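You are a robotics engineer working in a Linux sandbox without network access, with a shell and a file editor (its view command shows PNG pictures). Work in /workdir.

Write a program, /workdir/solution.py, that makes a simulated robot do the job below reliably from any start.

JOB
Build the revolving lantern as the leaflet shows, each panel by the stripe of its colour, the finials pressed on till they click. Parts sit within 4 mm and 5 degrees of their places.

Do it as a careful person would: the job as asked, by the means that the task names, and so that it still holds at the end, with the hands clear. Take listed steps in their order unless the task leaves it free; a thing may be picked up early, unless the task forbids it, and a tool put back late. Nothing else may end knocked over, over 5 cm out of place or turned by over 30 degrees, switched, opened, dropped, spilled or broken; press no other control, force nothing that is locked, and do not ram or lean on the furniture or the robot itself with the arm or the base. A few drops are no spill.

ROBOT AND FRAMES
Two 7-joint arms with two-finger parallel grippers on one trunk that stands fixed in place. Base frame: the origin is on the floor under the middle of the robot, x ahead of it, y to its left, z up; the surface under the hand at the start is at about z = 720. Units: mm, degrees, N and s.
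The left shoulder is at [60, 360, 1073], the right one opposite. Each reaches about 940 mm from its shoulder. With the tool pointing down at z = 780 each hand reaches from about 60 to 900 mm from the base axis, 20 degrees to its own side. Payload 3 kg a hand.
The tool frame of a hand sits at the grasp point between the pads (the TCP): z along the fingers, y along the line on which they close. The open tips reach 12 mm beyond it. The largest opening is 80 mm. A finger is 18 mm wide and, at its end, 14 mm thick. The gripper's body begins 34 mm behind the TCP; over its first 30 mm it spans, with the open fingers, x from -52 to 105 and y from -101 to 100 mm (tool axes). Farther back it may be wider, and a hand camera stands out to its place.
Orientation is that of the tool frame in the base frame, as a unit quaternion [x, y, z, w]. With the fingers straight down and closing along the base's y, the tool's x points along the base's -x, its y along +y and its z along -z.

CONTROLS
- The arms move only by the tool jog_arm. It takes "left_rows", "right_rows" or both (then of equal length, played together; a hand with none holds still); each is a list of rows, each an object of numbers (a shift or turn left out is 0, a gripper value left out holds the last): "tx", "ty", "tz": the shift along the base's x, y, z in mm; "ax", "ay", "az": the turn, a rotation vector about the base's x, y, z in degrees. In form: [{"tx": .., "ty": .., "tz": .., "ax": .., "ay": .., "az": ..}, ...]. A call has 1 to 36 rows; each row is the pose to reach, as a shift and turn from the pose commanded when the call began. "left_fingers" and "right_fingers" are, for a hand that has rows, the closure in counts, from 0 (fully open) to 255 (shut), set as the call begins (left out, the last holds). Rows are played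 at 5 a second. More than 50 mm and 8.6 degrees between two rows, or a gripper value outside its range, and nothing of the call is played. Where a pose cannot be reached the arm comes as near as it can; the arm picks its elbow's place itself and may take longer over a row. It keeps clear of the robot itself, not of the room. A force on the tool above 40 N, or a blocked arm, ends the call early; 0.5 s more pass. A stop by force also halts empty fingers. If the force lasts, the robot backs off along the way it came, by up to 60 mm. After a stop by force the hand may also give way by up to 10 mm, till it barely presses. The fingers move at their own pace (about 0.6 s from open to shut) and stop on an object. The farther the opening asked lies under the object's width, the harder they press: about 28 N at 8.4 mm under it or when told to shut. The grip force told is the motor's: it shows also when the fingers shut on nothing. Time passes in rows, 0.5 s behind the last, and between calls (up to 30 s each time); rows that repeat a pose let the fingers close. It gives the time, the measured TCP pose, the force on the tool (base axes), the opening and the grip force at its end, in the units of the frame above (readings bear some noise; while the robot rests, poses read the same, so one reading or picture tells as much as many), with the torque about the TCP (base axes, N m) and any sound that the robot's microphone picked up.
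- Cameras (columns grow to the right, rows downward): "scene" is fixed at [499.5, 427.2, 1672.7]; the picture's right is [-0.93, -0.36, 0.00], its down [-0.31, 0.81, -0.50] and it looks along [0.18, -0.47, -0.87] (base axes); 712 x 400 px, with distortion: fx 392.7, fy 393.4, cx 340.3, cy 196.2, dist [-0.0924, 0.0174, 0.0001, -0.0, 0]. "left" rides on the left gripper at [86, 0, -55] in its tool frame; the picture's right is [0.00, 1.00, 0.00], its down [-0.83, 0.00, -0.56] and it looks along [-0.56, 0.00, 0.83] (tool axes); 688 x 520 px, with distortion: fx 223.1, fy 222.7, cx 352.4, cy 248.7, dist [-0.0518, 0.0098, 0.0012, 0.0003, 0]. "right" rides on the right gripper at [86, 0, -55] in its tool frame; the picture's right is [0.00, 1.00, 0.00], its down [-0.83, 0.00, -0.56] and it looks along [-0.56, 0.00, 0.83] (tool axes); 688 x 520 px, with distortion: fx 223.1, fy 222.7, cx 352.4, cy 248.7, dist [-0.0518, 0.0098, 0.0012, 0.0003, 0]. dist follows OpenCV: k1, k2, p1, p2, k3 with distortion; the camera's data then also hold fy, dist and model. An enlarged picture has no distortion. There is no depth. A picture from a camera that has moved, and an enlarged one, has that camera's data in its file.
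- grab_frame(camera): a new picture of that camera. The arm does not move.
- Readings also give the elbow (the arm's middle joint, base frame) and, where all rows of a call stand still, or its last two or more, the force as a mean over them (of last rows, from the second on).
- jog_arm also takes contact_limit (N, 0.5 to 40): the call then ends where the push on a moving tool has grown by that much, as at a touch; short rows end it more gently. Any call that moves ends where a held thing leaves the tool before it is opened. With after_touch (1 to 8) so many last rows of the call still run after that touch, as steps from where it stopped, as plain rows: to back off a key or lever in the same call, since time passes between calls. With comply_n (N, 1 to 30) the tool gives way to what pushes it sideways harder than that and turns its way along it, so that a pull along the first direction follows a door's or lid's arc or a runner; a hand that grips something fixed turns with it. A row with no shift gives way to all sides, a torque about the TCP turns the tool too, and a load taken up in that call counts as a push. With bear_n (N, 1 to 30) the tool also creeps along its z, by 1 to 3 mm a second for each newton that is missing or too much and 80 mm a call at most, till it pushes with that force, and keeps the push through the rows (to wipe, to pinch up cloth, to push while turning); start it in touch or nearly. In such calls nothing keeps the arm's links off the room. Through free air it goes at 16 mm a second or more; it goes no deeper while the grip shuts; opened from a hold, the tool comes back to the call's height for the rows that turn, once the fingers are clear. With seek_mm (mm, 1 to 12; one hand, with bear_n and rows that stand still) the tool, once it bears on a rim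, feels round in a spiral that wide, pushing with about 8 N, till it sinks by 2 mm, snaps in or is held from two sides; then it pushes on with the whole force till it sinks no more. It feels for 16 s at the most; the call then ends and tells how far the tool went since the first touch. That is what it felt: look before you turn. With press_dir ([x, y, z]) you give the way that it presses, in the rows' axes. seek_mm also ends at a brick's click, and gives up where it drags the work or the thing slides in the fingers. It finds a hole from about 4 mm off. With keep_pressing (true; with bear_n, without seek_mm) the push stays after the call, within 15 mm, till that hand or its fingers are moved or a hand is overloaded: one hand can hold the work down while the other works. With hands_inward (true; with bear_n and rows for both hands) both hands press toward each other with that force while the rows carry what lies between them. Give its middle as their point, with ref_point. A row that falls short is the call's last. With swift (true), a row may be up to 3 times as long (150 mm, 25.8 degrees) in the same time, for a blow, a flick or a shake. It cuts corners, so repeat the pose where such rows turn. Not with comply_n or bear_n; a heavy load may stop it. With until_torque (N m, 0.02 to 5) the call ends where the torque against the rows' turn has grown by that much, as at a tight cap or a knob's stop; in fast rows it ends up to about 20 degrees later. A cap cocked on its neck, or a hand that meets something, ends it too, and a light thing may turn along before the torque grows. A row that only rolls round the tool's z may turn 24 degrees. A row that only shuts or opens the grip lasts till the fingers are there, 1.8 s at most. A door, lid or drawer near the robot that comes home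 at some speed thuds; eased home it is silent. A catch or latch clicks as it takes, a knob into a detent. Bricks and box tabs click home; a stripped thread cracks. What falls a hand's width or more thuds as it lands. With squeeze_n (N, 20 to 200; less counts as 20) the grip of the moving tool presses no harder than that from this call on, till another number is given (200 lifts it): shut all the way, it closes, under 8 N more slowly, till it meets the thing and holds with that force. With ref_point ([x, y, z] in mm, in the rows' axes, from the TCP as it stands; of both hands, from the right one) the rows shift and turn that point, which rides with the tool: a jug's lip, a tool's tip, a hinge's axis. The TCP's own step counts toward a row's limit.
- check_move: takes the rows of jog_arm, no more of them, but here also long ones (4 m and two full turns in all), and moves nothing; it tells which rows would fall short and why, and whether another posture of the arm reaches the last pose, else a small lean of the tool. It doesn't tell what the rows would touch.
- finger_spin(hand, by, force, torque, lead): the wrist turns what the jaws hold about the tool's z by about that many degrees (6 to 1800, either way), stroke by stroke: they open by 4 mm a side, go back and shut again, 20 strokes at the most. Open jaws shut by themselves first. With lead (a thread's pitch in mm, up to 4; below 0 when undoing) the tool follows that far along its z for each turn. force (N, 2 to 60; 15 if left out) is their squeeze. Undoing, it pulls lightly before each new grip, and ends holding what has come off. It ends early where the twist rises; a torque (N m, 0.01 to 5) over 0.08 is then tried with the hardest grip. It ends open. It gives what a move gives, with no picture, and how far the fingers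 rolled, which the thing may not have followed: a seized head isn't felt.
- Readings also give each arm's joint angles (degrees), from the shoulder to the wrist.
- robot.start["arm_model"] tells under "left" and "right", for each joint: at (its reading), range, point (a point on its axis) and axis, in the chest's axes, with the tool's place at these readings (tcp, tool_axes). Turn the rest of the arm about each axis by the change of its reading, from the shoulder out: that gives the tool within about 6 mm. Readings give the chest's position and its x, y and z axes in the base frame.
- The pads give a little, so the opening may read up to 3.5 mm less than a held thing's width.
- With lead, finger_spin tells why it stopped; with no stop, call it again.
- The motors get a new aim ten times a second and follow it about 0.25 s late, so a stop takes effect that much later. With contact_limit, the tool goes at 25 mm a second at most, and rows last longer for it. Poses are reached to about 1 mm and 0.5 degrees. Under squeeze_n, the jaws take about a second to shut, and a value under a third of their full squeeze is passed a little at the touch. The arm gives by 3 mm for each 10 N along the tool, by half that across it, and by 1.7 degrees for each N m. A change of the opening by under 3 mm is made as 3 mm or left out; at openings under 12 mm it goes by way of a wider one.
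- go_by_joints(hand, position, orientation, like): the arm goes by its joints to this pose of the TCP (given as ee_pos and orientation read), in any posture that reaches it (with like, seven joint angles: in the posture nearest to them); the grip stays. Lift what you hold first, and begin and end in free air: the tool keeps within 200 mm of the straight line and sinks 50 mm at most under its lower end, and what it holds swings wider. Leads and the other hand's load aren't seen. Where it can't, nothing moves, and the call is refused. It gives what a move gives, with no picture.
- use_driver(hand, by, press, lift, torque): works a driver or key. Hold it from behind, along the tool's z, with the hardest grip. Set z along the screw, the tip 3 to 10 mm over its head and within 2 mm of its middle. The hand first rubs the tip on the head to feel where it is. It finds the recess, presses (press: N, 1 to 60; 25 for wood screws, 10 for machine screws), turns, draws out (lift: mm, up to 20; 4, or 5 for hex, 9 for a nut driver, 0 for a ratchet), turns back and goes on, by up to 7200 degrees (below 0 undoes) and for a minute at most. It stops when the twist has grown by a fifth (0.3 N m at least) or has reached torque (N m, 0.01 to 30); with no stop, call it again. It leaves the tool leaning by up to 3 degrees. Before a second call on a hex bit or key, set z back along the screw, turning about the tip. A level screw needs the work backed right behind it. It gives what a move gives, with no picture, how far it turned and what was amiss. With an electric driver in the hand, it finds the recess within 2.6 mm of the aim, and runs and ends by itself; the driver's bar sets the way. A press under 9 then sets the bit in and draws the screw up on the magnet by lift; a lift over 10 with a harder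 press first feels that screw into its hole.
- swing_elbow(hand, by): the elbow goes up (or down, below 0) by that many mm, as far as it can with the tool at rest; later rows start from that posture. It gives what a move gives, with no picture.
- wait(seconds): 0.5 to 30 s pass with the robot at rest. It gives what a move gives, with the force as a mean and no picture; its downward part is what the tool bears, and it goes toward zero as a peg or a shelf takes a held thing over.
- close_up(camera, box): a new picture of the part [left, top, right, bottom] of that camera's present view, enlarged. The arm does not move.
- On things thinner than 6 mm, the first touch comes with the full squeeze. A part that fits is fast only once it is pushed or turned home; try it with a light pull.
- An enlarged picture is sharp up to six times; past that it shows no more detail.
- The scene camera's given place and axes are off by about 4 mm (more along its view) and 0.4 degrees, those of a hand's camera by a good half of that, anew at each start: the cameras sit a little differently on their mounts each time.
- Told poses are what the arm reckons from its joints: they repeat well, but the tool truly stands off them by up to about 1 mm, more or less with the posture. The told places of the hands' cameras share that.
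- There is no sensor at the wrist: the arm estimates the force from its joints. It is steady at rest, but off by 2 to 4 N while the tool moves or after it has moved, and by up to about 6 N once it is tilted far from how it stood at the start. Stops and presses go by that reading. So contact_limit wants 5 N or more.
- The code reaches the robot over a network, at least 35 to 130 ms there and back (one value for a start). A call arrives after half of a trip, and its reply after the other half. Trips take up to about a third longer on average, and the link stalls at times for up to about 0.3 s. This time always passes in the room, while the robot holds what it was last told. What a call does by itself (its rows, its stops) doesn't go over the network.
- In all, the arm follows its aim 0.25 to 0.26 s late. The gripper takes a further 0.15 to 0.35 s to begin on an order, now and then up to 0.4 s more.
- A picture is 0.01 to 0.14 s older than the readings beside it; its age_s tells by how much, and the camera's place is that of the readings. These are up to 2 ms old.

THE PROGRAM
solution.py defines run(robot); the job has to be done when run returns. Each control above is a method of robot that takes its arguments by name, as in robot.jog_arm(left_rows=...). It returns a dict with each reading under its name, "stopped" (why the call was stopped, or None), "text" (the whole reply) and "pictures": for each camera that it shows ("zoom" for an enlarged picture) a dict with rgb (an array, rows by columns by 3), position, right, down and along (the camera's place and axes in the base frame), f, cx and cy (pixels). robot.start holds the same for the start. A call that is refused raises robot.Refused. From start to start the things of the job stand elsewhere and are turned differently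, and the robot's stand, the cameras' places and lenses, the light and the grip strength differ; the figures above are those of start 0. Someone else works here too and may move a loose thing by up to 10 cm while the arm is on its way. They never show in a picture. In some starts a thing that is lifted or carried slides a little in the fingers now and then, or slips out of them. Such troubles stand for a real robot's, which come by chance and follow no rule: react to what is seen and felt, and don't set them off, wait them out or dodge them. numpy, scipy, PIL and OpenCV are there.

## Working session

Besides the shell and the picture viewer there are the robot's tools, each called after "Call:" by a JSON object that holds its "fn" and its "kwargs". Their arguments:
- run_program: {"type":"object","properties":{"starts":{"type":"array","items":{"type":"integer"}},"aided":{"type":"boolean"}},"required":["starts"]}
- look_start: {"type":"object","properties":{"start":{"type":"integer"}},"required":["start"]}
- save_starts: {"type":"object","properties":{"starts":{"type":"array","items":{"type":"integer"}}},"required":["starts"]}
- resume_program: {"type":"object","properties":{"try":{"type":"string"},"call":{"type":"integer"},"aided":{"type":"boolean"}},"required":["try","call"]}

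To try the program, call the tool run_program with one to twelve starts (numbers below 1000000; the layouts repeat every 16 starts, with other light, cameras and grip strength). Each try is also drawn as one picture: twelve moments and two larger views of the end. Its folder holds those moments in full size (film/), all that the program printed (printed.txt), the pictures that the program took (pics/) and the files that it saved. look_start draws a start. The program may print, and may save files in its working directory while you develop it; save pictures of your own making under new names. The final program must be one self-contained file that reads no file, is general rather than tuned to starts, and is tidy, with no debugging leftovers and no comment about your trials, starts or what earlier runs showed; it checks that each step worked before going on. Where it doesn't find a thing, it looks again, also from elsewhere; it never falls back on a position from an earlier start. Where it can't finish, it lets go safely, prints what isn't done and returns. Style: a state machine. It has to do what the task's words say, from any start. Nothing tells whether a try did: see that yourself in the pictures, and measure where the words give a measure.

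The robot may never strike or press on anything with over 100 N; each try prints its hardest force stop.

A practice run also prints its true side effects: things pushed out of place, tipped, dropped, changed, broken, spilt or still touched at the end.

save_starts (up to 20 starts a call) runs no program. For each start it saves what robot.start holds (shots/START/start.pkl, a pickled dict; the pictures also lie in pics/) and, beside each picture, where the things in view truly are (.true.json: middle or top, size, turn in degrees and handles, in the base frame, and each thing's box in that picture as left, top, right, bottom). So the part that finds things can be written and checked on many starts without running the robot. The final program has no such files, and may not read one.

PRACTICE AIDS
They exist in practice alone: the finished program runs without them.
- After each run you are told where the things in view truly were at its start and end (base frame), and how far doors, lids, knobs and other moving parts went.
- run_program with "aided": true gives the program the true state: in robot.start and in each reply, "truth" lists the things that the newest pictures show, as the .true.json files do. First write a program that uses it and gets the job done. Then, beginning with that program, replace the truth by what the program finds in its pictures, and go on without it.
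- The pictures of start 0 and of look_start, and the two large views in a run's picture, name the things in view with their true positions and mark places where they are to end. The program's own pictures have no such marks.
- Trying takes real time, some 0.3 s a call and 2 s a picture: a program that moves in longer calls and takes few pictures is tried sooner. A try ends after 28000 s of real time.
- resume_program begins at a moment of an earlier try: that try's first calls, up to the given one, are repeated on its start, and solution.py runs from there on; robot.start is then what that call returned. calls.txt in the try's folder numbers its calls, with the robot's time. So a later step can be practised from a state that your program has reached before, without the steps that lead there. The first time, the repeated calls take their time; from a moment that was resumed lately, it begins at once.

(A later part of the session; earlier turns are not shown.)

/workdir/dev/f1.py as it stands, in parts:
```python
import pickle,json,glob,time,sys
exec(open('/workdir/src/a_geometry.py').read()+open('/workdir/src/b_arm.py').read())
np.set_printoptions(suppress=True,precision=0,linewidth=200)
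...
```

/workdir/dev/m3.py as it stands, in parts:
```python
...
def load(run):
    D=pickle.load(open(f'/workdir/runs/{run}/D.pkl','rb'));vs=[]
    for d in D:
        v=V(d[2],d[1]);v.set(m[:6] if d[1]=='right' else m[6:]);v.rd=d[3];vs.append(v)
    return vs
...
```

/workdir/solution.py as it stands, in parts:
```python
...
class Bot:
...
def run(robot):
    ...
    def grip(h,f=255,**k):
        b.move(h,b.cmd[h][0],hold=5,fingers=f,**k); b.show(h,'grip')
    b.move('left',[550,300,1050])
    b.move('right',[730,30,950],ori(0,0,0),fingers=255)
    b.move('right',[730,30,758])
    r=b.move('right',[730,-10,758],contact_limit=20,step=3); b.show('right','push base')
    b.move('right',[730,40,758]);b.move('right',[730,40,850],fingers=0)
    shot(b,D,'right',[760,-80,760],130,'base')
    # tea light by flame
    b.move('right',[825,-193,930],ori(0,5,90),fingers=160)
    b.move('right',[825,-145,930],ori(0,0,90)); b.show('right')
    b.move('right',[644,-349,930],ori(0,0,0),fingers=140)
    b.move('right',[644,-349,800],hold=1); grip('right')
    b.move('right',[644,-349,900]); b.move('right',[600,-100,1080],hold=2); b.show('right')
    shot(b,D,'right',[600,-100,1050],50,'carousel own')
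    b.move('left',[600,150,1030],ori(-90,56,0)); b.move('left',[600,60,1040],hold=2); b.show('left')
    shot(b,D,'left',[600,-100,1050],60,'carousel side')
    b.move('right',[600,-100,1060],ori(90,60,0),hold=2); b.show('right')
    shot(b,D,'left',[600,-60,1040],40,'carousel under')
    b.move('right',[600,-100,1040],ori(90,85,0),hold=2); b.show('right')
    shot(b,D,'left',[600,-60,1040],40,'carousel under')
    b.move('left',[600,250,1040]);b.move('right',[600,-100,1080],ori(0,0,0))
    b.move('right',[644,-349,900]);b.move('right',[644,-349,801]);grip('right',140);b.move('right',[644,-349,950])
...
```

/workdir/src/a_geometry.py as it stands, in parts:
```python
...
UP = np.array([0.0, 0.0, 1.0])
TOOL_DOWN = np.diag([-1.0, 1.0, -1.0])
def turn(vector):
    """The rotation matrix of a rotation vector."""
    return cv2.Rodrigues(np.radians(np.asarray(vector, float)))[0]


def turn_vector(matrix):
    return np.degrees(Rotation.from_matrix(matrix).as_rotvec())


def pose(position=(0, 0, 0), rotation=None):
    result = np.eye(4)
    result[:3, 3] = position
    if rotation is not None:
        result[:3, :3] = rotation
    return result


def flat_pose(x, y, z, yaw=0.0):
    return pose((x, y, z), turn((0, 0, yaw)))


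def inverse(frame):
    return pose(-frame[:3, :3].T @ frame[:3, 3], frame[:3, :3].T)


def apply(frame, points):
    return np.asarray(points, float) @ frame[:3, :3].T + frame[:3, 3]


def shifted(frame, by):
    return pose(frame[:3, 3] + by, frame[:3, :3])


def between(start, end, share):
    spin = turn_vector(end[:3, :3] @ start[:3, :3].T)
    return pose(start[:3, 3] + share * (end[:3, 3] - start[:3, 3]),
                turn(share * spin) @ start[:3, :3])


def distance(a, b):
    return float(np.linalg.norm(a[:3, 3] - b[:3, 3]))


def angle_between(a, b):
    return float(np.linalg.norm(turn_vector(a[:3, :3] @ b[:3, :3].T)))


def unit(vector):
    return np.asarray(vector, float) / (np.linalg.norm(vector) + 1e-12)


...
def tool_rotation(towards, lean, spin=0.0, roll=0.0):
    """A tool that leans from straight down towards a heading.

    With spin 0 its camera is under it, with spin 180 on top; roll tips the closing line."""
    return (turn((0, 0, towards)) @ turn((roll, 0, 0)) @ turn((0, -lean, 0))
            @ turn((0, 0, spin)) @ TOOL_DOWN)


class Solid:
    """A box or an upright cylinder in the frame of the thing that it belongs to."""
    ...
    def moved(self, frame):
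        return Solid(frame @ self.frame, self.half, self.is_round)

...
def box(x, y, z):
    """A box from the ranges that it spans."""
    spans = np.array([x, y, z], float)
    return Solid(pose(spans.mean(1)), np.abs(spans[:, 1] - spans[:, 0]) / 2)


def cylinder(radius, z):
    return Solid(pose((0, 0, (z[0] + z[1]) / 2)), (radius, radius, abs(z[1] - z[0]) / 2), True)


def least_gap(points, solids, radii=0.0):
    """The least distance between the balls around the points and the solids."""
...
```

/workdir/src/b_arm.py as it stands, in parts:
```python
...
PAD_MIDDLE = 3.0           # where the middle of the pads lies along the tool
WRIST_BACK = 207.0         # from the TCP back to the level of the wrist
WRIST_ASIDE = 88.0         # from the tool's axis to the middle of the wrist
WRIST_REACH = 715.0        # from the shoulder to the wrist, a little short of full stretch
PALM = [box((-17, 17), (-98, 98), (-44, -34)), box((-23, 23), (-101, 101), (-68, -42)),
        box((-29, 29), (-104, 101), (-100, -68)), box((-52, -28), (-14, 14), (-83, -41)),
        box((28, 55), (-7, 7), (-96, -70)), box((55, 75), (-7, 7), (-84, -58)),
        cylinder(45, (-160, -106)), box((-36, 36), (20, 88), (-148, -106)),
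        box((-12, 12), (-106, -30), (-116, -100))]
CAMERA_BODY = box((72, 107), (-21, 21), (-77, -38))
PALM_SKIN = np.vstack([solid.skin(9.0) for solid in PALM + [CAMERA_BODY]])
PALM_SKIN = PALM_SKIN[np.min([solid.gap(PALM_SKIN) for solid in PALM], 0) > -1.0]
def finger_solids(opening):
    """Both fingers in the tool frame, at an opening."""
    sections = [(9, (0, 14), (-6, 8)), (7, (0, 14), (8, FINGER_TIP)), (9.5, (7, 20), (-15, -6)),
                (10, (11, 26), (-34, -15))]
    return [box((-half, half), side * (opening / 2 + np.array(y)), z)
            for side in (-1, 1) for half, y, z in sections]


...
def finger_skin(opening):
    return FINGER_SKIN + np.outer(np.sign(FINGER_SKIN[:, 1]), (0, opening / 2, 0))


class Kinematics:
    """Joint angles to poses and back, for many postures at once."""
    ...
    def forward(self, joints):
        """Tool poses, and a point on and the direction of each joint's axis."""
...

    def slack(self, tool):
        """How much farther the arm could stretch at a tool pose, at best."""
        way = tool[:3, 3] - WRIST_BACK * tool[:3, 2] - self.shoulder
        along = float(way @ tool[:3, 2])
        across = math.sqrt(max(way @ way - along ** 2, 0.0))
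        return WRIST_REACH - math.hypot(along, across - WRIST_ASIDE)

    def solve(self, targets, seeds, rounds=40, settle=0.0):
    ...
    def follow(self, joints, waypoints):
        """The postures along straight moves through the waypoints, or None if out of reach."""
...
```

View /workdir/m0.png

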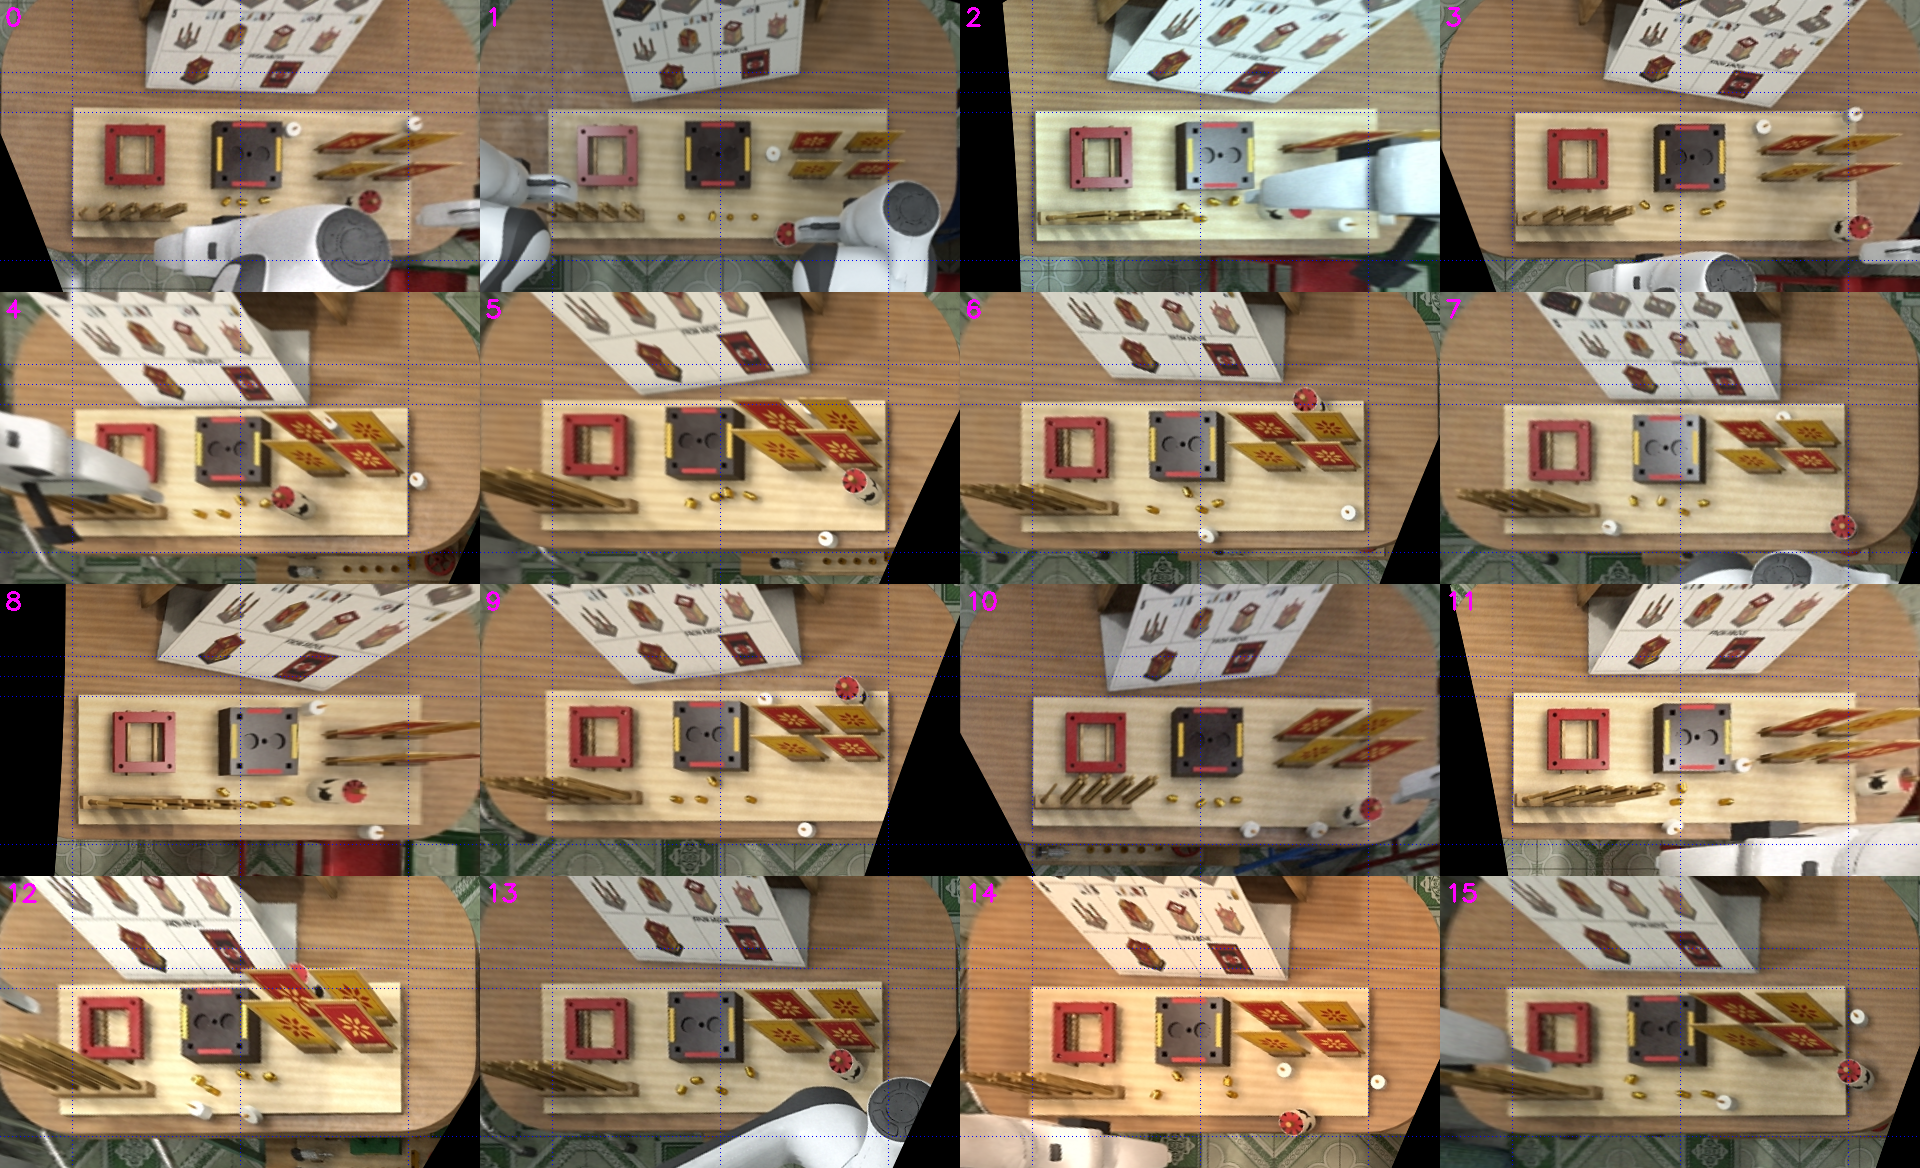

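```bash
cd /workdir; python - <<'E'
s=open('src/b_arm.py').read()
s=s.replace('''    def slack(self, tool):
        """How much farther the arm could stretch at a tool pose, at best."""
        way = tool[:3, 3] - WRIST_BACK * tool[:3, 2] - self.shoulder
        along = float(way @ tool[:3, 2])
        across = math.sqrt(max(way @ way - along ** 2, 0.0))
        return WRIST_REACH - math.hypot(along, across - WRIST_ASIDE)
''','''    def slack(self, tools):
        """How much farther the arm could stretch at tool poses, at best."""
        way = tools[..., :3, 3] - WRIST_BACK * tools[..., :3, 2] - self.shoulder
        along = (way * tools[..., :3, 2]).sum(-1)
        across = np.sqrt(np.maximum((way * way).sum(-1) - along ** 2, 0.0))
        return WRIST_REACH - np.hypot(along, across - WRIST_ASIDE)

    def within_reach(self, tool):
        """The tool pose, drawn level towards the shoulder as far as the reach needs."""
        for _ in range(6):
            inward = unit((self.shoulder - tool[:3, 3]) * (1, 1, 0))
            tool = shifted(tool, inward * max(0.0, 6.0 - self.slack(tool)))
        return tool
''')
open('src/b_arm.py','w').write(s)
E
cat > src/c_parts.py <<'E'
# ----------------------------------------------------------------------------------------------
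# The kinds of things. Each has its origin in the middle of its underside and z up its axis.
# ----------------------------------------------------------------------------------------------
TABLE_TOP = 720.0
BOARD_THICKNESS = 12.0
BASE_HEIGHT = 28.0
POST_OFFSET = 58.0         # from the lantern's axis to a post's, along either side
WELL_OFFSET = 31.0
WELL_DEPTH = 6.0
TENON_LENGTH = 20.0
BAR_LENGTH = 120.0         # of the grooved part of a post
PEG_LENGTH = 18.0
SPINDLE_DEPTH = 22.0       # how far the spindle's foot sinks into the base
CAROUSEL_LIFT = 44.0       # how high the carousel's rim hangs over the base
CROWN_THICKNESS = 8.0
LEAFLET_SLOPE = 65.0
ANY, DARK, WHITE, RED, YELLOW, GOLD, WOOD, PALE = range(8)
CORNERS = [(1, 1), (-1, 1), (-1, -1), (1, -1)]


def edgelets(points, tangents, first, second, outward, colour):
    """Rows that each describe a short piece of an edge.

    It shows where just one of the faces with the normals first and second is turned to the eye.
    The colour lies on the side that outward points away from."""
    return np.hstack([np.broadcast_to(column, np.shape(points))
                      for column in (points, tangents, first, second, outward)]
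                     + [np.full((len(points), 1), colour)])


def spaced(start, end, spacing):
    start, end = np.array(start, float), np.array(end, float)
    count = max(1, round(np.linalg.norm(end - start) / spacing))
    return start + np.outer((np.arange(count) + 0.5) / count, end - start)


def circle(count):
    angles = np.linspace(0, 2 * np.pi, count, endpoint=False)
    return np.c_[np.cos(angles), np.sin(angles), np.zeros(count)]


def box_edges(solid, spacing, colour):
    rows = []
    for along in range(3):
        tangent, one, other = np.roll(solid.frame[:3, :3].T, -along, 0)
        half = np.roll(solid.half, -along)
        for a, b in CORNERS:
            middle = solid.frame[:3, 3] + a * half[1] * one + b * half[2] * other
            points = spaced(middle - half[0] * tangent, middle + half[0] * tangent, spacing)
            rows.append(edgelets(points, tangent, a * one, b * other, a * one + b * other, colour))
    return np.vstack(rows)


def lathe_edges(profile, spacing, colour, facets=48):
    """The edges of a turned body whose profile runs up its outside as (radius, height)."""
    radial, rows = circle(facets), []
    around = np.cross(UP, radial)
    profile = np.array(profile, float)
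    slopes = [unit(step) for step in np.diff(profile, axis=0)]
    normals = [radial * dh - UP * dr for dr, dh in slopes]
    before, after = (turn((0, 0, sign * 180 / facets)).T for sign in (-1, 1))
    for i, (dr, dh) in enumerate(slopes):
        if abs(dh) > 0.1:
            rows += [edgelets(radial * r + UP * h, radial * dr + UP * dh, normals[i] @ before,
                              normals[i] @ after, normals[i], colour)
                     for r, h in spaced(profile[i], profile[i + 1], spacing)]
        if i and slopes[i - 1][0] * dh > slopes[i - 1][1] * dr:
            r, h = profile[i]
            rim = edgelets(radial * r + UP * h, around, normals[i - 1], normals[i],
                           normals[i - 1] + normals[i], colour)
            rows.append(rim[::max(1, round(spacing * facets / (6.3 * r)))])
    return np.vstack(rows)


def ring_mark(middle, radius, spacing, colour, facing=UP):
    """The border of a round patch or hole in a level face."""
    radial = circle(max(8, round(6.3 * radius / spacing)))
    return edgelets(middle + radius * radial, np.cross(UP, radial), facing, 0.0, radial, colour)


def frame_mark(middle, across, along, spacing, colour, inside=True):
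    """The border of a rectangle with these half sides, seen from where their product points."""
    middle, across, along = (np.array(vector, float) for vector in (middle, across, along))
    facing = unit(np.cross(across, along))
    return np.vstack([edgelets(spaced(middle + out - side, middle + out + side, spacing),
                               unit(side), facing, 0.0, unit(out) * (1 if inside else -1), colour)
                      for out, side in ((across, along), (-across, along),
                                        (along, across), (-along, across))])


def spots(colour, xs, ys, zs):
    """Rows of a point and the colour that shows there."""
    return np.array([(x, y, z, colour) for x in xs for y in ys for z in zs], float)


def ring_spots(colour, radius, height, count=8):
    return np.c_[circle(count) * radius + UP * height, np.full(count, colour)]


class Grip:
    """A way to hold a thing: the tool's pose in the thing's frame, and what speaks against it."""

    def __init__(self, tool, width, penalty):
        self.tool, self.width, self.penalty = tool, width, penalty


def grips(width, holds, leans, rolls=(0,), penalty=0.0):
    """Grips that close along the thing's y; each hold is a point for the pads and its penalty."""
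    result = []
    for (point, extra), lean, roll, spin in itertools.product(holds, leans, rolls, (0, 180)):
        rotation = tool_rotation(0, lean, spin, roll)
        cost = penalty + extra + 0.05 * abs(lean) + 0.2 * abs(roll) + spin / 180
        if lean or not spin:
            result.append(Grip(pose(point - PAD_MIDDLE * rotation[:, 2], rotation), width, cost))
    return result


class Kind:
    """What is known of a kind of thing.

    Turns tells how many turns about z leave it the same. It is sought where the colours of its
    inner spots show and those of its outer ones don't. Rests are its poses on a level support."""

    def __init__(self, name, solids, edges=(), turns=1, inner=(), outer=(), rests=None, ways=()):
        self.name, self.solids, self.turns = name, solids, turns
        self.is_round = turns > 4
        self.edges = np.vstack(edges) if edges else None
        self.inner = np.vstack(inner) if inner else None
        self.outer = np.vstack(outer) if outer else None
        self.rests = rests or [np.eye(4)]
        self.grips = sorted(ways, key=lambda grip: grip.penalty)
        self.symmetries = np.array([flat_pose(0, 0, 0, 360 * i / turns) for i in range(turns)])
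        self.skin = np.vstack([solid.skin(max(6.0, solid.reach / 10)) for solid in solids])
        self.middle = (self.skin.min(0) + self.skin.max(0)) / 2
        self.radius = float(np.linalg.norm(self.skin - self.middle, axis=1).max())


def lying(radius, length, tilt=90.0):
    """The rest pose of a long thing on its side, with its middle over the origin."""
    return pose((-length / 2, 0, radius), turn((0, tilt, 0)))


def make_board():
    slab = box((-162, 162), (-421, 421), (0, BOARD_THICKNESS))
    return Kind("board", [slab], [frame_mark(UP * BOARD_THICKNESS, (162, 0, 0), (0, 421, 0), 20, PALE)],
                turns=2)


def make_leaflet():
    leaning = pose(rotation=turn((0, 90 - LEAFLET_SLOPE, 0)))
    sheet = box((0, 2), (-210, 210), (0, 297)).moved(leaning)
    backing = box((2, 40), (-210, 210), (0, 297)).moved(leaning)
    inner = spots(WHITE, [0], np.linspace(-200, 200, 9), (8, 40, 100))
    outer = np.vstack([spots(WHITE, [0], (-222, 222), (100, 150, 200)),
                       spots(WHITE, [-16], np.linspace(-200, 200, 9), [-6])])
    for rows in (inner, outer):
        rows[:, :3] = apply(leaning, rows[:, :3])
    return Kind("leaflet", [sheet, backing], [box_edges(sheet, 15, WHITE)], 1, [inner], [outer])


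def make_base():
    top = BASE_HEIGHT
    block = box((-80, 80), (-80, 80), (0, top))
    edges = [box_edges(block, 8, ANY), ring_mark(UP * top, 6.3, 3, DARK)]
    inner, outer = [], []
    for side in (-1, 1):
        edges += [frame_mark((71 * side, 0, top), (5, 0, 0), (0, 40, 0), 4, RED),
                  frame_mark((0, 71 * side, top), (40, 0, 0), (0, 5, 0), 4, YELLOW)]
        along = np.linspace(-34, 34, 5)
        inner += [spots(RED, [71 * side], along, [top]), spots(YELLOW, along, [71 * side], [top])]
        outer += [spots(RED, [50 * side], along, [top]), spots(YELLOW, along, [50 * side], [top])]
    edges += [frame_mark((POST_OFFSET * x, POST_OFFSET * y, top), (6.4, 0, 0), (0, 6.4, 0), 4, DARK)
              for x, y in CORNERS]
    return Kind("base", [block], edges, 2, inner, outer)


def make_tea_light():
    edges = [lathe_edges([(0, 0), (17.5, 0), (17.5, 18), (0, 18)], 3, WHITE),
             lathe_edges([(3.3, 21), (3.8, 24), (3.0, 29), (0.6, 34)], 3, GOLD)]
    holds = [((x, 0, h), abs(x) / 3 + abs(h - 16) / 3) for x in (0, -5, 5) for h in (16, 19)]
    ways = grips(35, holds, (-10, 0, 10, 20, 30, 40), (0, -10, 10))
    return Kind("tea light", [cylinder(17.5, (0, 18)), cylinder(3, (18, 33))], edges, 36,
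                [ring_spots(WHITE, 12, 14)], [ring_spots(WHITE, 27, 14)],
                [np.eye(4), lying(17.5, 18)], ways)


def make_spindle():
    edges = [lathe_edges([(0, 0), (5.2, 0), (6, 1), (6, 46), (3.8, 46), (3.8, 112), (0.7, 118),
                          (0, 118)], 3, WOOD)]
    heights = (34, 42, 58, 74, 90, 106)
    return Kind("spindle", [cylinder(6, (0, 46)), cylinder(3.8, (46, 113)), cylinder(1, (113, 118))],
                edges, 24, [spots(WOOD, [0], [0], heights)],
                [ring_spots(WOOD, 9, height, 4) for height in heights[2:]],
                [np.eye(4), lying(6, 118)],
                grips(7.6, [((0, 0, 94), 0)], range(0, 71, 10)))


def make_carousel():
    edges = [lathe_edges([(0, 0), (28.5, 0), (28.5, 56), (0, 56)], 4, ANY),
             lathe_edges([(6.4, 58), (6.4, 67), (5.4, 68), (0, 68)], 3, WOOD)]
    holds = [((x, 0, h), abs(x) / 2 + (h - 66) / 2) for x in (0, -4, 4) for h in (66.5, 68, 69.5)]
    return Kind("carousel", [cylinder(28.5, (0, 56)), cylinder(6.4, (56, 68))], edges, 36,
                [ring_spots(RED, 18, 54)], [ring_spots(RED, 40, 54)], [np.eye(4), lying(28.5, 56)],
                grips(12.8, holds, (-10, 0, 10, 20, 30, 40)))


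def make_post():
    top = TENON_LENGTH + BAR_LENGTH
    bars = [box((2.5 * x, 9.5 * x), (2.5 * y, 9.5 * y), (TENON_LENGTH, top)) for x, y in CORNERS]
    tenon = box((-6, 6), (-6, 6), (0, TENON_LENGTH))
    core = box((-5, 5), (-5, 5), (TENON_LENGTH, top))
    end = top + PEG_LENGTH
    edges = [box_edges(bar, 5, WOOD) for bar in bars] + [
        box_edges(tenon, 3, WOOD), lathe_edges([(4.1, top), (4.1, end - 3), (2.45, end), (0, end)], 3, WOOD)]
    heights = (40, 80, 120, 136)
    return Kind("post", bars + [tenon, core, cylinder(4.1, (top, end))], edges, 4,
                [spots(WOOD, (-5, 5), (-5, 5), heights)],
                [ring_spots(WOOD, 22, height, 6) for height in heights[1:]],
                [np.eye(4), lying(9.5, end)], grips(19, [((0, 0, 127), 0)], range(0, 71, 10)))


def make_panel(name, colour):
    sheet = box((-52, 52), (-1.5, 1.5), (0, 118))
    edges = [box_edges(sheet, 5, WOOD)]
    edges += [frame_mark((0, 1.5 * side, 59), (-42.5 * side, 0, 0), (0, 0, 50), 8, colour)
              for side in (-1, 1)]
    inner = [spots(colour, (-31, 31), [0], (30, 44, 76, 92)), spots(colour, (-16, 0, 16), [0], [100])]
    outer = [spots(colour, (-60, 60), [0], (44, 76, 100)), spots(colour, (-30, 0, 30), [0], [128]),
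             spots(colour, (-30, 0, 30), (-14, 14), [104])]
    holds = [((x, 0, h), abs(x) / 15 + (h - 109) / 2) for x in (0, -20, 20, 38) for h in (109, 113)]
    return Kind(name, [sheet], edges, 2, inner, outer, None, grips(3, holds, (0, 5, 10, 20, 30)))


def make_crown():
    top = CROWN_THICKNESS
    beams = [box((-73, 73), (47, 73), (0, top)).moved(flat_pose(0, 0, 0, 90 * i)) for i in range(4)]
    edges = [box_edges(box((-73, 73), (-73, 73), (0, top)), 6, RED),
             frame_mark(UP * top, (47, 0, 0), (0, 47, 0), 6, RED, inside=False)]
    edges += [ring_mark((POST_OFFSET * x, POST_OFFSET * y, top), 5.8, 4, ANY) for x, y in CORNERS]
    along = (-40, 0, 40)
    inner = [spots(RED, along, (-60, 60), [top]), spots(RED, (-60, 60), along, [top]),
             spots(RED, (-68, 68), (-68, 68), [top])]
    outer = [spots(RED, along, (-84, 84), [top]), spots(RED, (-84, 84), along, [top]),
             spots(RED, (-34, 34), (-34, 0, 34), [top])]
    holds = [((0, y, h), (h - 7) / 2) for y in (-60, 60) for h in (7, 10.5)]
    return Kind("crown", beams, edges, 4, inner, outer, None, grips(26, holds, range(0, 41, 10)))


def make_finial():
    profile = [(0, 0), (7.5, 0), (8.1, 0.6), (8.2, 11.3), (9, 15.3), (5.2, 22), (0.8, 25), (0, 25)]
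    holds = [((0, 0, 15), 0), ((0, 0, 18), 1.5)]
    return Kind("finial", [cylinder(8.1, (0, 17)), cylinder(5, (17, 22)), cylinder(1, (22, 25))],
                [lathe_edges(profile, 1.5, GOLD)], 36, [spots(GOLD, (-3, 3), (-3, 3), (6, 14))],
                [ring_spots(GOLD, 19, 10)], [np.eye(4), lying(8.2, 25, 87)],
                grips(18, holds, range(0, 91, 10)))


BOARD, LEAFLET, BASE = make_board(), make_leaflet(), make_base()
TEA_LIGHT, SPINDLE, CAROUSEL = make_tea_light(), make_spindle(), make_carousel()
POST, CROWN, FINIAL = make_post(), make_crown(), make_finial()
RED_PANEL, YELLOW_PANEL = make_panel("red panel", RED), make_panel("yellow panel", YELLOW)
RAILS = Kind("rails", [box((-40, 40), (2 * side, 11 * side), (0, 19)) for side in (-1, 1)])
RACK = Kind("rack", [cylinder(28, (0, 20))])
TABLE = box((300, 1500), (-1200, 1200), (TABLE_TOP - 200, TABLE_TOP))


class Thing:
    """A thing on the table, where it was last seen or put."""

    def __init__(self, kind, frame):
        self.kind, self.pose = kind, frame

    def middle(self):
        return apply(self.pose, self.kind.middle)

    def skin(self):
        return apply(self.pose, self.kind.skin)

    def solids(self):
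        return [solid.moved(self.pose) for solid in self.kind.solids]


E
cat > src/e_motion.py <<'E'
# ----------------------------------------------------------------------------------------------
# The robot among the things: clearance, routes, moves and pictures.
# ----------------------------------------------------------------------------------------------
FULL_OPENING = 80.0
ROUTE_CLEARANCE = 16.0
ROW_SHIFT, ROW_TURN, MOST_ROWS = 45.0, 7.8, 36
SAFE_HEIGHTS = (0, 860, 920, 980, 1040, 1100, 1160)


class Trouble(Exception):
    """A step didn't work as meant."""


class Hand:
    """An arm with its gripper and its camera."""

    def __init__(self, start, name):
        self.name, self.arm = name, Kinematics(start, name)
        self.load = None               # the thing that it holds
        self.hold = None               # that thing's pose in the tool frame
        self.read(start)
        self.lens = start["pictures"][name]
        self.mount = inverse(self.pose) @ camera_pose(self.lens)
        self.mount_error = np.eye(4)
        self.home = pose((420, self.arm.side * 470, 1120), TOOL_DOWN)

    def read(self, reply):
        rotation = Rotation.from_quat(reply[self.name + "_orientation"]).as_matrix()
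        self.settle(pose(reply[self.name + "_ee_pos"], rotation))
        self.joints = np.array(reply[self.name + "_joint angles"], float)
        self.opening = float(reply[self.name + "_gripper_width"])

    def settle(self, tool):
        self.pose = tool
        if self.load:
            self.load.pose = tool @ self.hold

    def solids(self, tool=None, joints=None, with_camera=True):
        """The hand and the arm, as they stand or at another pose."""
        tool, joints = (self.pose, self.joints) if tool is None else (tool, joints)
        shape = PALM + finger_solids(self.opening) + [CAMERA_BODY] * with_camera
        middles, radii = self.arm.balls(joints)
        return [solid.moved(tool) for solid in shape] + [
            Solid(pose(middle), (radius, radius, 0.8 * radius), True)
            for middle, radius in zip(middles[0], radii)]


def paced(poses, steps):
    """Poses one row apart along a path, no farther than the step that each stretch allows."""
    times = [0.0]
    for a, b, step in zip(poses, poses[1:], steps):
        shift, spin = distance(a, b), angle_between(a, b)
        times.append(times[-1] + max((shift + 1.5 * spin) / step, shift / ROW_SHIFT,
                                     spin / ROW_TURN, 1e-6))
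    places = np.interp(np.linspace(0, times[-1], math.ceil(times[-1]) + 1)[1:],
                       times, np.arange(len(poses)))
    stretches = np.minimum(places.astype(int), len(poses) - 2)
    return [between(poses[i], poses[i + 1], place - i) for i, place in zip(stretches, places)]


def counts(opening):
    return int(round(255 * (1 - np.clip(opening / FULL_OPENING, 0, 1))))


class Cell:
    """The robot and the things that it knows of."""

    def __init__(self, robot):
        self.robot = robot
        self.left, self.right = self.hands = [Hand(robot.start, name) for name in ("left", "right")]
        self.things = []

    def call(self, control, **arguments):
        try:
            reply = getattr(self.robot, control)(**arguments)
        except self.robot.Refused as refusal:
            raise Trouble(f"{control} was refused: {refusal}") from refusal
        for hand in self.hands:
            if hand.name + "_ee_pos" in reply:
                hand.read(reply)
        return reply

    def other(self, hand):
        return self.right if hand is self.left else self.left

    def solids(self, *without):
        return [TABLE] + [solid for thing in self.things if thing not in without
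                          for solid in thing.solids()]

    def play(self, hand, poses, opening=None, **options):
        """Leads the tool through poses, one to a row, and gives the last call's reply."""
        if opening is not None:
            options[hand.name + "_fingers"] = counts(opening)
        while True:
            rows = []
            for target in poses[:MOST_ROWS]:
                spin = turn_vector(target[:3, :3] @ hand.pose[:3, :3].T)
                if rows and np.linalg.norm(spin) > 170:
                    break
                values = np.r_[target[:3, 3] - hand.pose[:3, 3], spin].round(3).tolist()
                rows.append(dict(zip(("tx", "ty", "tz", "ax", "ay", "az"), values)))
            reply = self.call("jog_arm", **{hand.name + "_rows": rows}, **options)
            reached, poses = poses[len(rows) - 1], poses[len(rows):]
            if reply["stopped"] or not poses or distance(hand.pose, reached) > 4:
                return reply

    def glide(self, hand, waypoints, step=15.0, rest=1, **options):
        """Moves straight from waypoint to waypoint."""
        poses = [row for a, b in zip([hand.pose] + waypoints, waypoints)
                 for row in paced([a, b], [step])]
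        return self.play(hand, poses + poses[-1:] * rest, **options)

    def clearances(self, hand, joints, opening, solids):
        """The room around the hand, its load and its arm, at each posture of a path."""
        skin = [PALM_SKIN[::2], finger_skin(opening)[::2], finger_skin(hand.opening)[1::2]]
        skin = np.vstack(skin + ([apply(hand.hold, hand.load.kind.skin)] if hand.load else []))
        middles, radii = hand.arm.balls(joints)
        for tool, balls in zip(hand.arm.forward(joints)[0], middles):
            yield min(least_gap(apply(tool, skin), solids), least_gap(balls, solids, radii))

    def route(self, hand, target, posture, opening, solids):
        """The rows of a clear way to the target in that posture, or None."""
        def rises(tool, joints, height):
            rise = max(0.0, height - tool[2, 3])
            for back in (0.0, 0.5) if rise else (0.0,):
                top = hand.arm.within_reach(shifted(tool, rise * (UP - back * tool[:3, 2] * (1, 1, 0))))
                path = hand.arm.follow(joints, [top]) if rise else np.array([joints])
                if path is not None:
                    yield path

        ends = list(self.clearances(hand, np.array([hand.joints, posture]), opening, solids))
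        for height in SAFE_HEIGHTS:
            if 0 < height <= min(hand.pose[2, 3], target[2, 3]):
                continue
            for up, down in itertools.product(rises(hand.pose, hand.joints, height),
                                              rises(target, posture, height)):
                count = math.ceil(np.abs(down[-1] - up[-1]) @ (8, 8, 6, 6, 2, 3, 1.5) / 30) + 1
                joints = np.vstack([up, np.linspace(up[-1], down[-1], count + 1)[1:-1], down[::-1]])
                tools = [hand.pose, *hand.arm.forward(joints)[0][1:-1], target]
                done = np.cumsum([0] + [distance(a, b) + angle_between(a, b)
                                        for a, b in zip(tools, tools[1:])])
                needed = np.minimum(ends[0] + 0.15 * done, ends[1] + 0.15 * (done[-1] - done))
                room = []
                for gap, need in zip(self.clearances(hand, joints, opening, solids), needed):
                    if gap < min(need, ROUTE_CLEARANCE) - 2:
                        break
                    room.append(max(gap, 0.0))
                else:
                    return paced(tools, 12 + 1.2 * np.minimum(room[:-1], room[1:]))
        return None

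    def travel(self, hand, target, posture=None, opening=None):
        """Goes to the target by a clear way; the other hand makes room if it has to."""
        other = self.other(hand)
        width = hand.opening if opening is None else opening
        for _ in range(3):
            postures = hand.arm.postures(target, hand.joints) if posture is None else [posture]
            if not postures:
                break
            goal = min(postures, key=lambda joints: np.abs(joints - hand.joints).sum())
            fixed, arm = self.solids(hand.load), other.solids()
            in_the_way = next(self.clearances(hand, goal[None], width, arm)) < 25
            rows = None if in_the_way else self.route(hand, target, goal, width, fixed + arm)
            if rows is None:
                if distance(other.pose, other.home) < 10 or target is hand.home:
                    break
                self.travel(other, other.home)
                continue
            reply = self.play(hand, rows + rows[-1:], opening)
            if distance(hand.pose, target) < 3 and angle_between(hand.pose, target) < 2:
                return reply
            if reply["stopped"]:
                raise Trouble(f"the {hand.name} hand was stopped: {reply['stopped']}")
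        raise Trouble(f"the {hand.name} hand finds no way to {target[:3, 3].round()}")


E
cat > dev/collect1.py <<'E'
import pickle, time, os, re
np.set_printoptions(suppress=True,precision=2,linewidth=200)
def camera_pose(picture):
    axes = np.array([picture["right"], picture["down"], picture["along"]], float).T
    u, _, vt = np.linalg.svd(axes)
    return pose(picture["position"], u @ vt)
def run(robot):
    t00=time.time()
    c=Cell(robot);h=c.right
    c.things=[Thing(BOARD,flat_pose(760,-80,720))]
    def show(tag,tg,r):
        print(tag,'t',r['time_s'],'real %.1f'%(time.time()-t00),'err',(h.pose[:3,3]-tg[:3,3]),turn_vector(h.pose[:3,:3]@tg[:3,:3].T),'q',h.joints,r['right_ft_force'],r['stopped'])
    print('wall',time.time())
    for p,R in (((720,-200,1000),tool_rotation(0,20)),((820,-300,1000),tool_rotation(0,30,180)),((700,-100,960),tool_rotation(90,30,0))):
        tg=pose(p,R);q=min(h.arm.postures(tg,h.joints),key=lambda j:np.abs(j-h.joints).sum());print('plan',q)
        r=c.travel(h,tg);show('travel',tg,r)
        for k in range(2):
            r=c.play(h,[tg]*2);show('servo',tg,r)
        for d in ((.3,0,0),(0,.3,0),(-.6,0,0),(0,-.6,0),(0,0,-3),(0,0,-20)):
            tg=shifted(h.pose,d);r=c.glide(h,[tg],step=5);show(str(d),tg,r)
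    tg=pose((700,-300,1050),tool_rotation(0,20,180));q=h.arm.postures(tg)[0];print('plan',q)
    r=c.call('go_by_joints',hand='right',position=tg[:3,3].tolist(),orientation=Rotation.from_matrix(tg[:3,:3]).as_quat().tolist(),like=q.tolist());show('gbj',tg,r)
    print(r['text'])
    for b in ([0,0,688,520],[100,100,300,400]):
        r=c.call('close_up',camera='right',box=b);z=r['pictures']['zoom'];print(z['rgb'].shape,z['f'],z['cx'],z['cy'],list(r.keys()),'real %.1f'%(time.time()-t00))
    r=c.call('close_up',camera='scene',box=[200,100,500,300]);z=r['pictures']['zoom'];print(z['rgb'].shape,z['f'],z['cx'],z['cy'],'real %.1f'%(time.time()-t00))
    print('wall',time.time())
E
cat src/a_geometry.py src/b_arm.py src/c_parts.py src/e_motion.py dev/collect1.py > solution.py; python -c "
import time;t=time.time();import solution;print(time.time()-t)
for k in (solution.BASE,solution.TEA_LIGHT,solution.POST,solution.FINIAL,solution.CAROUSEL,solution.SPINDLE,solution.CROWN,solution.RED_PANEL): print(k.name,k.edges.shape,len(k.skin),len(k.grips))"
```

```text
0.3651425838470459
base (413, 16) 632 0
tea light (638, 16) 138 198
post (778, 16) 916 15
finial (1108, 16) 72 38
carousel (984, 16) 483 99
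spindle (1966, 16) 153 15
crown (296, 16) 1032 36
red panel (276, 16) 510 72
```

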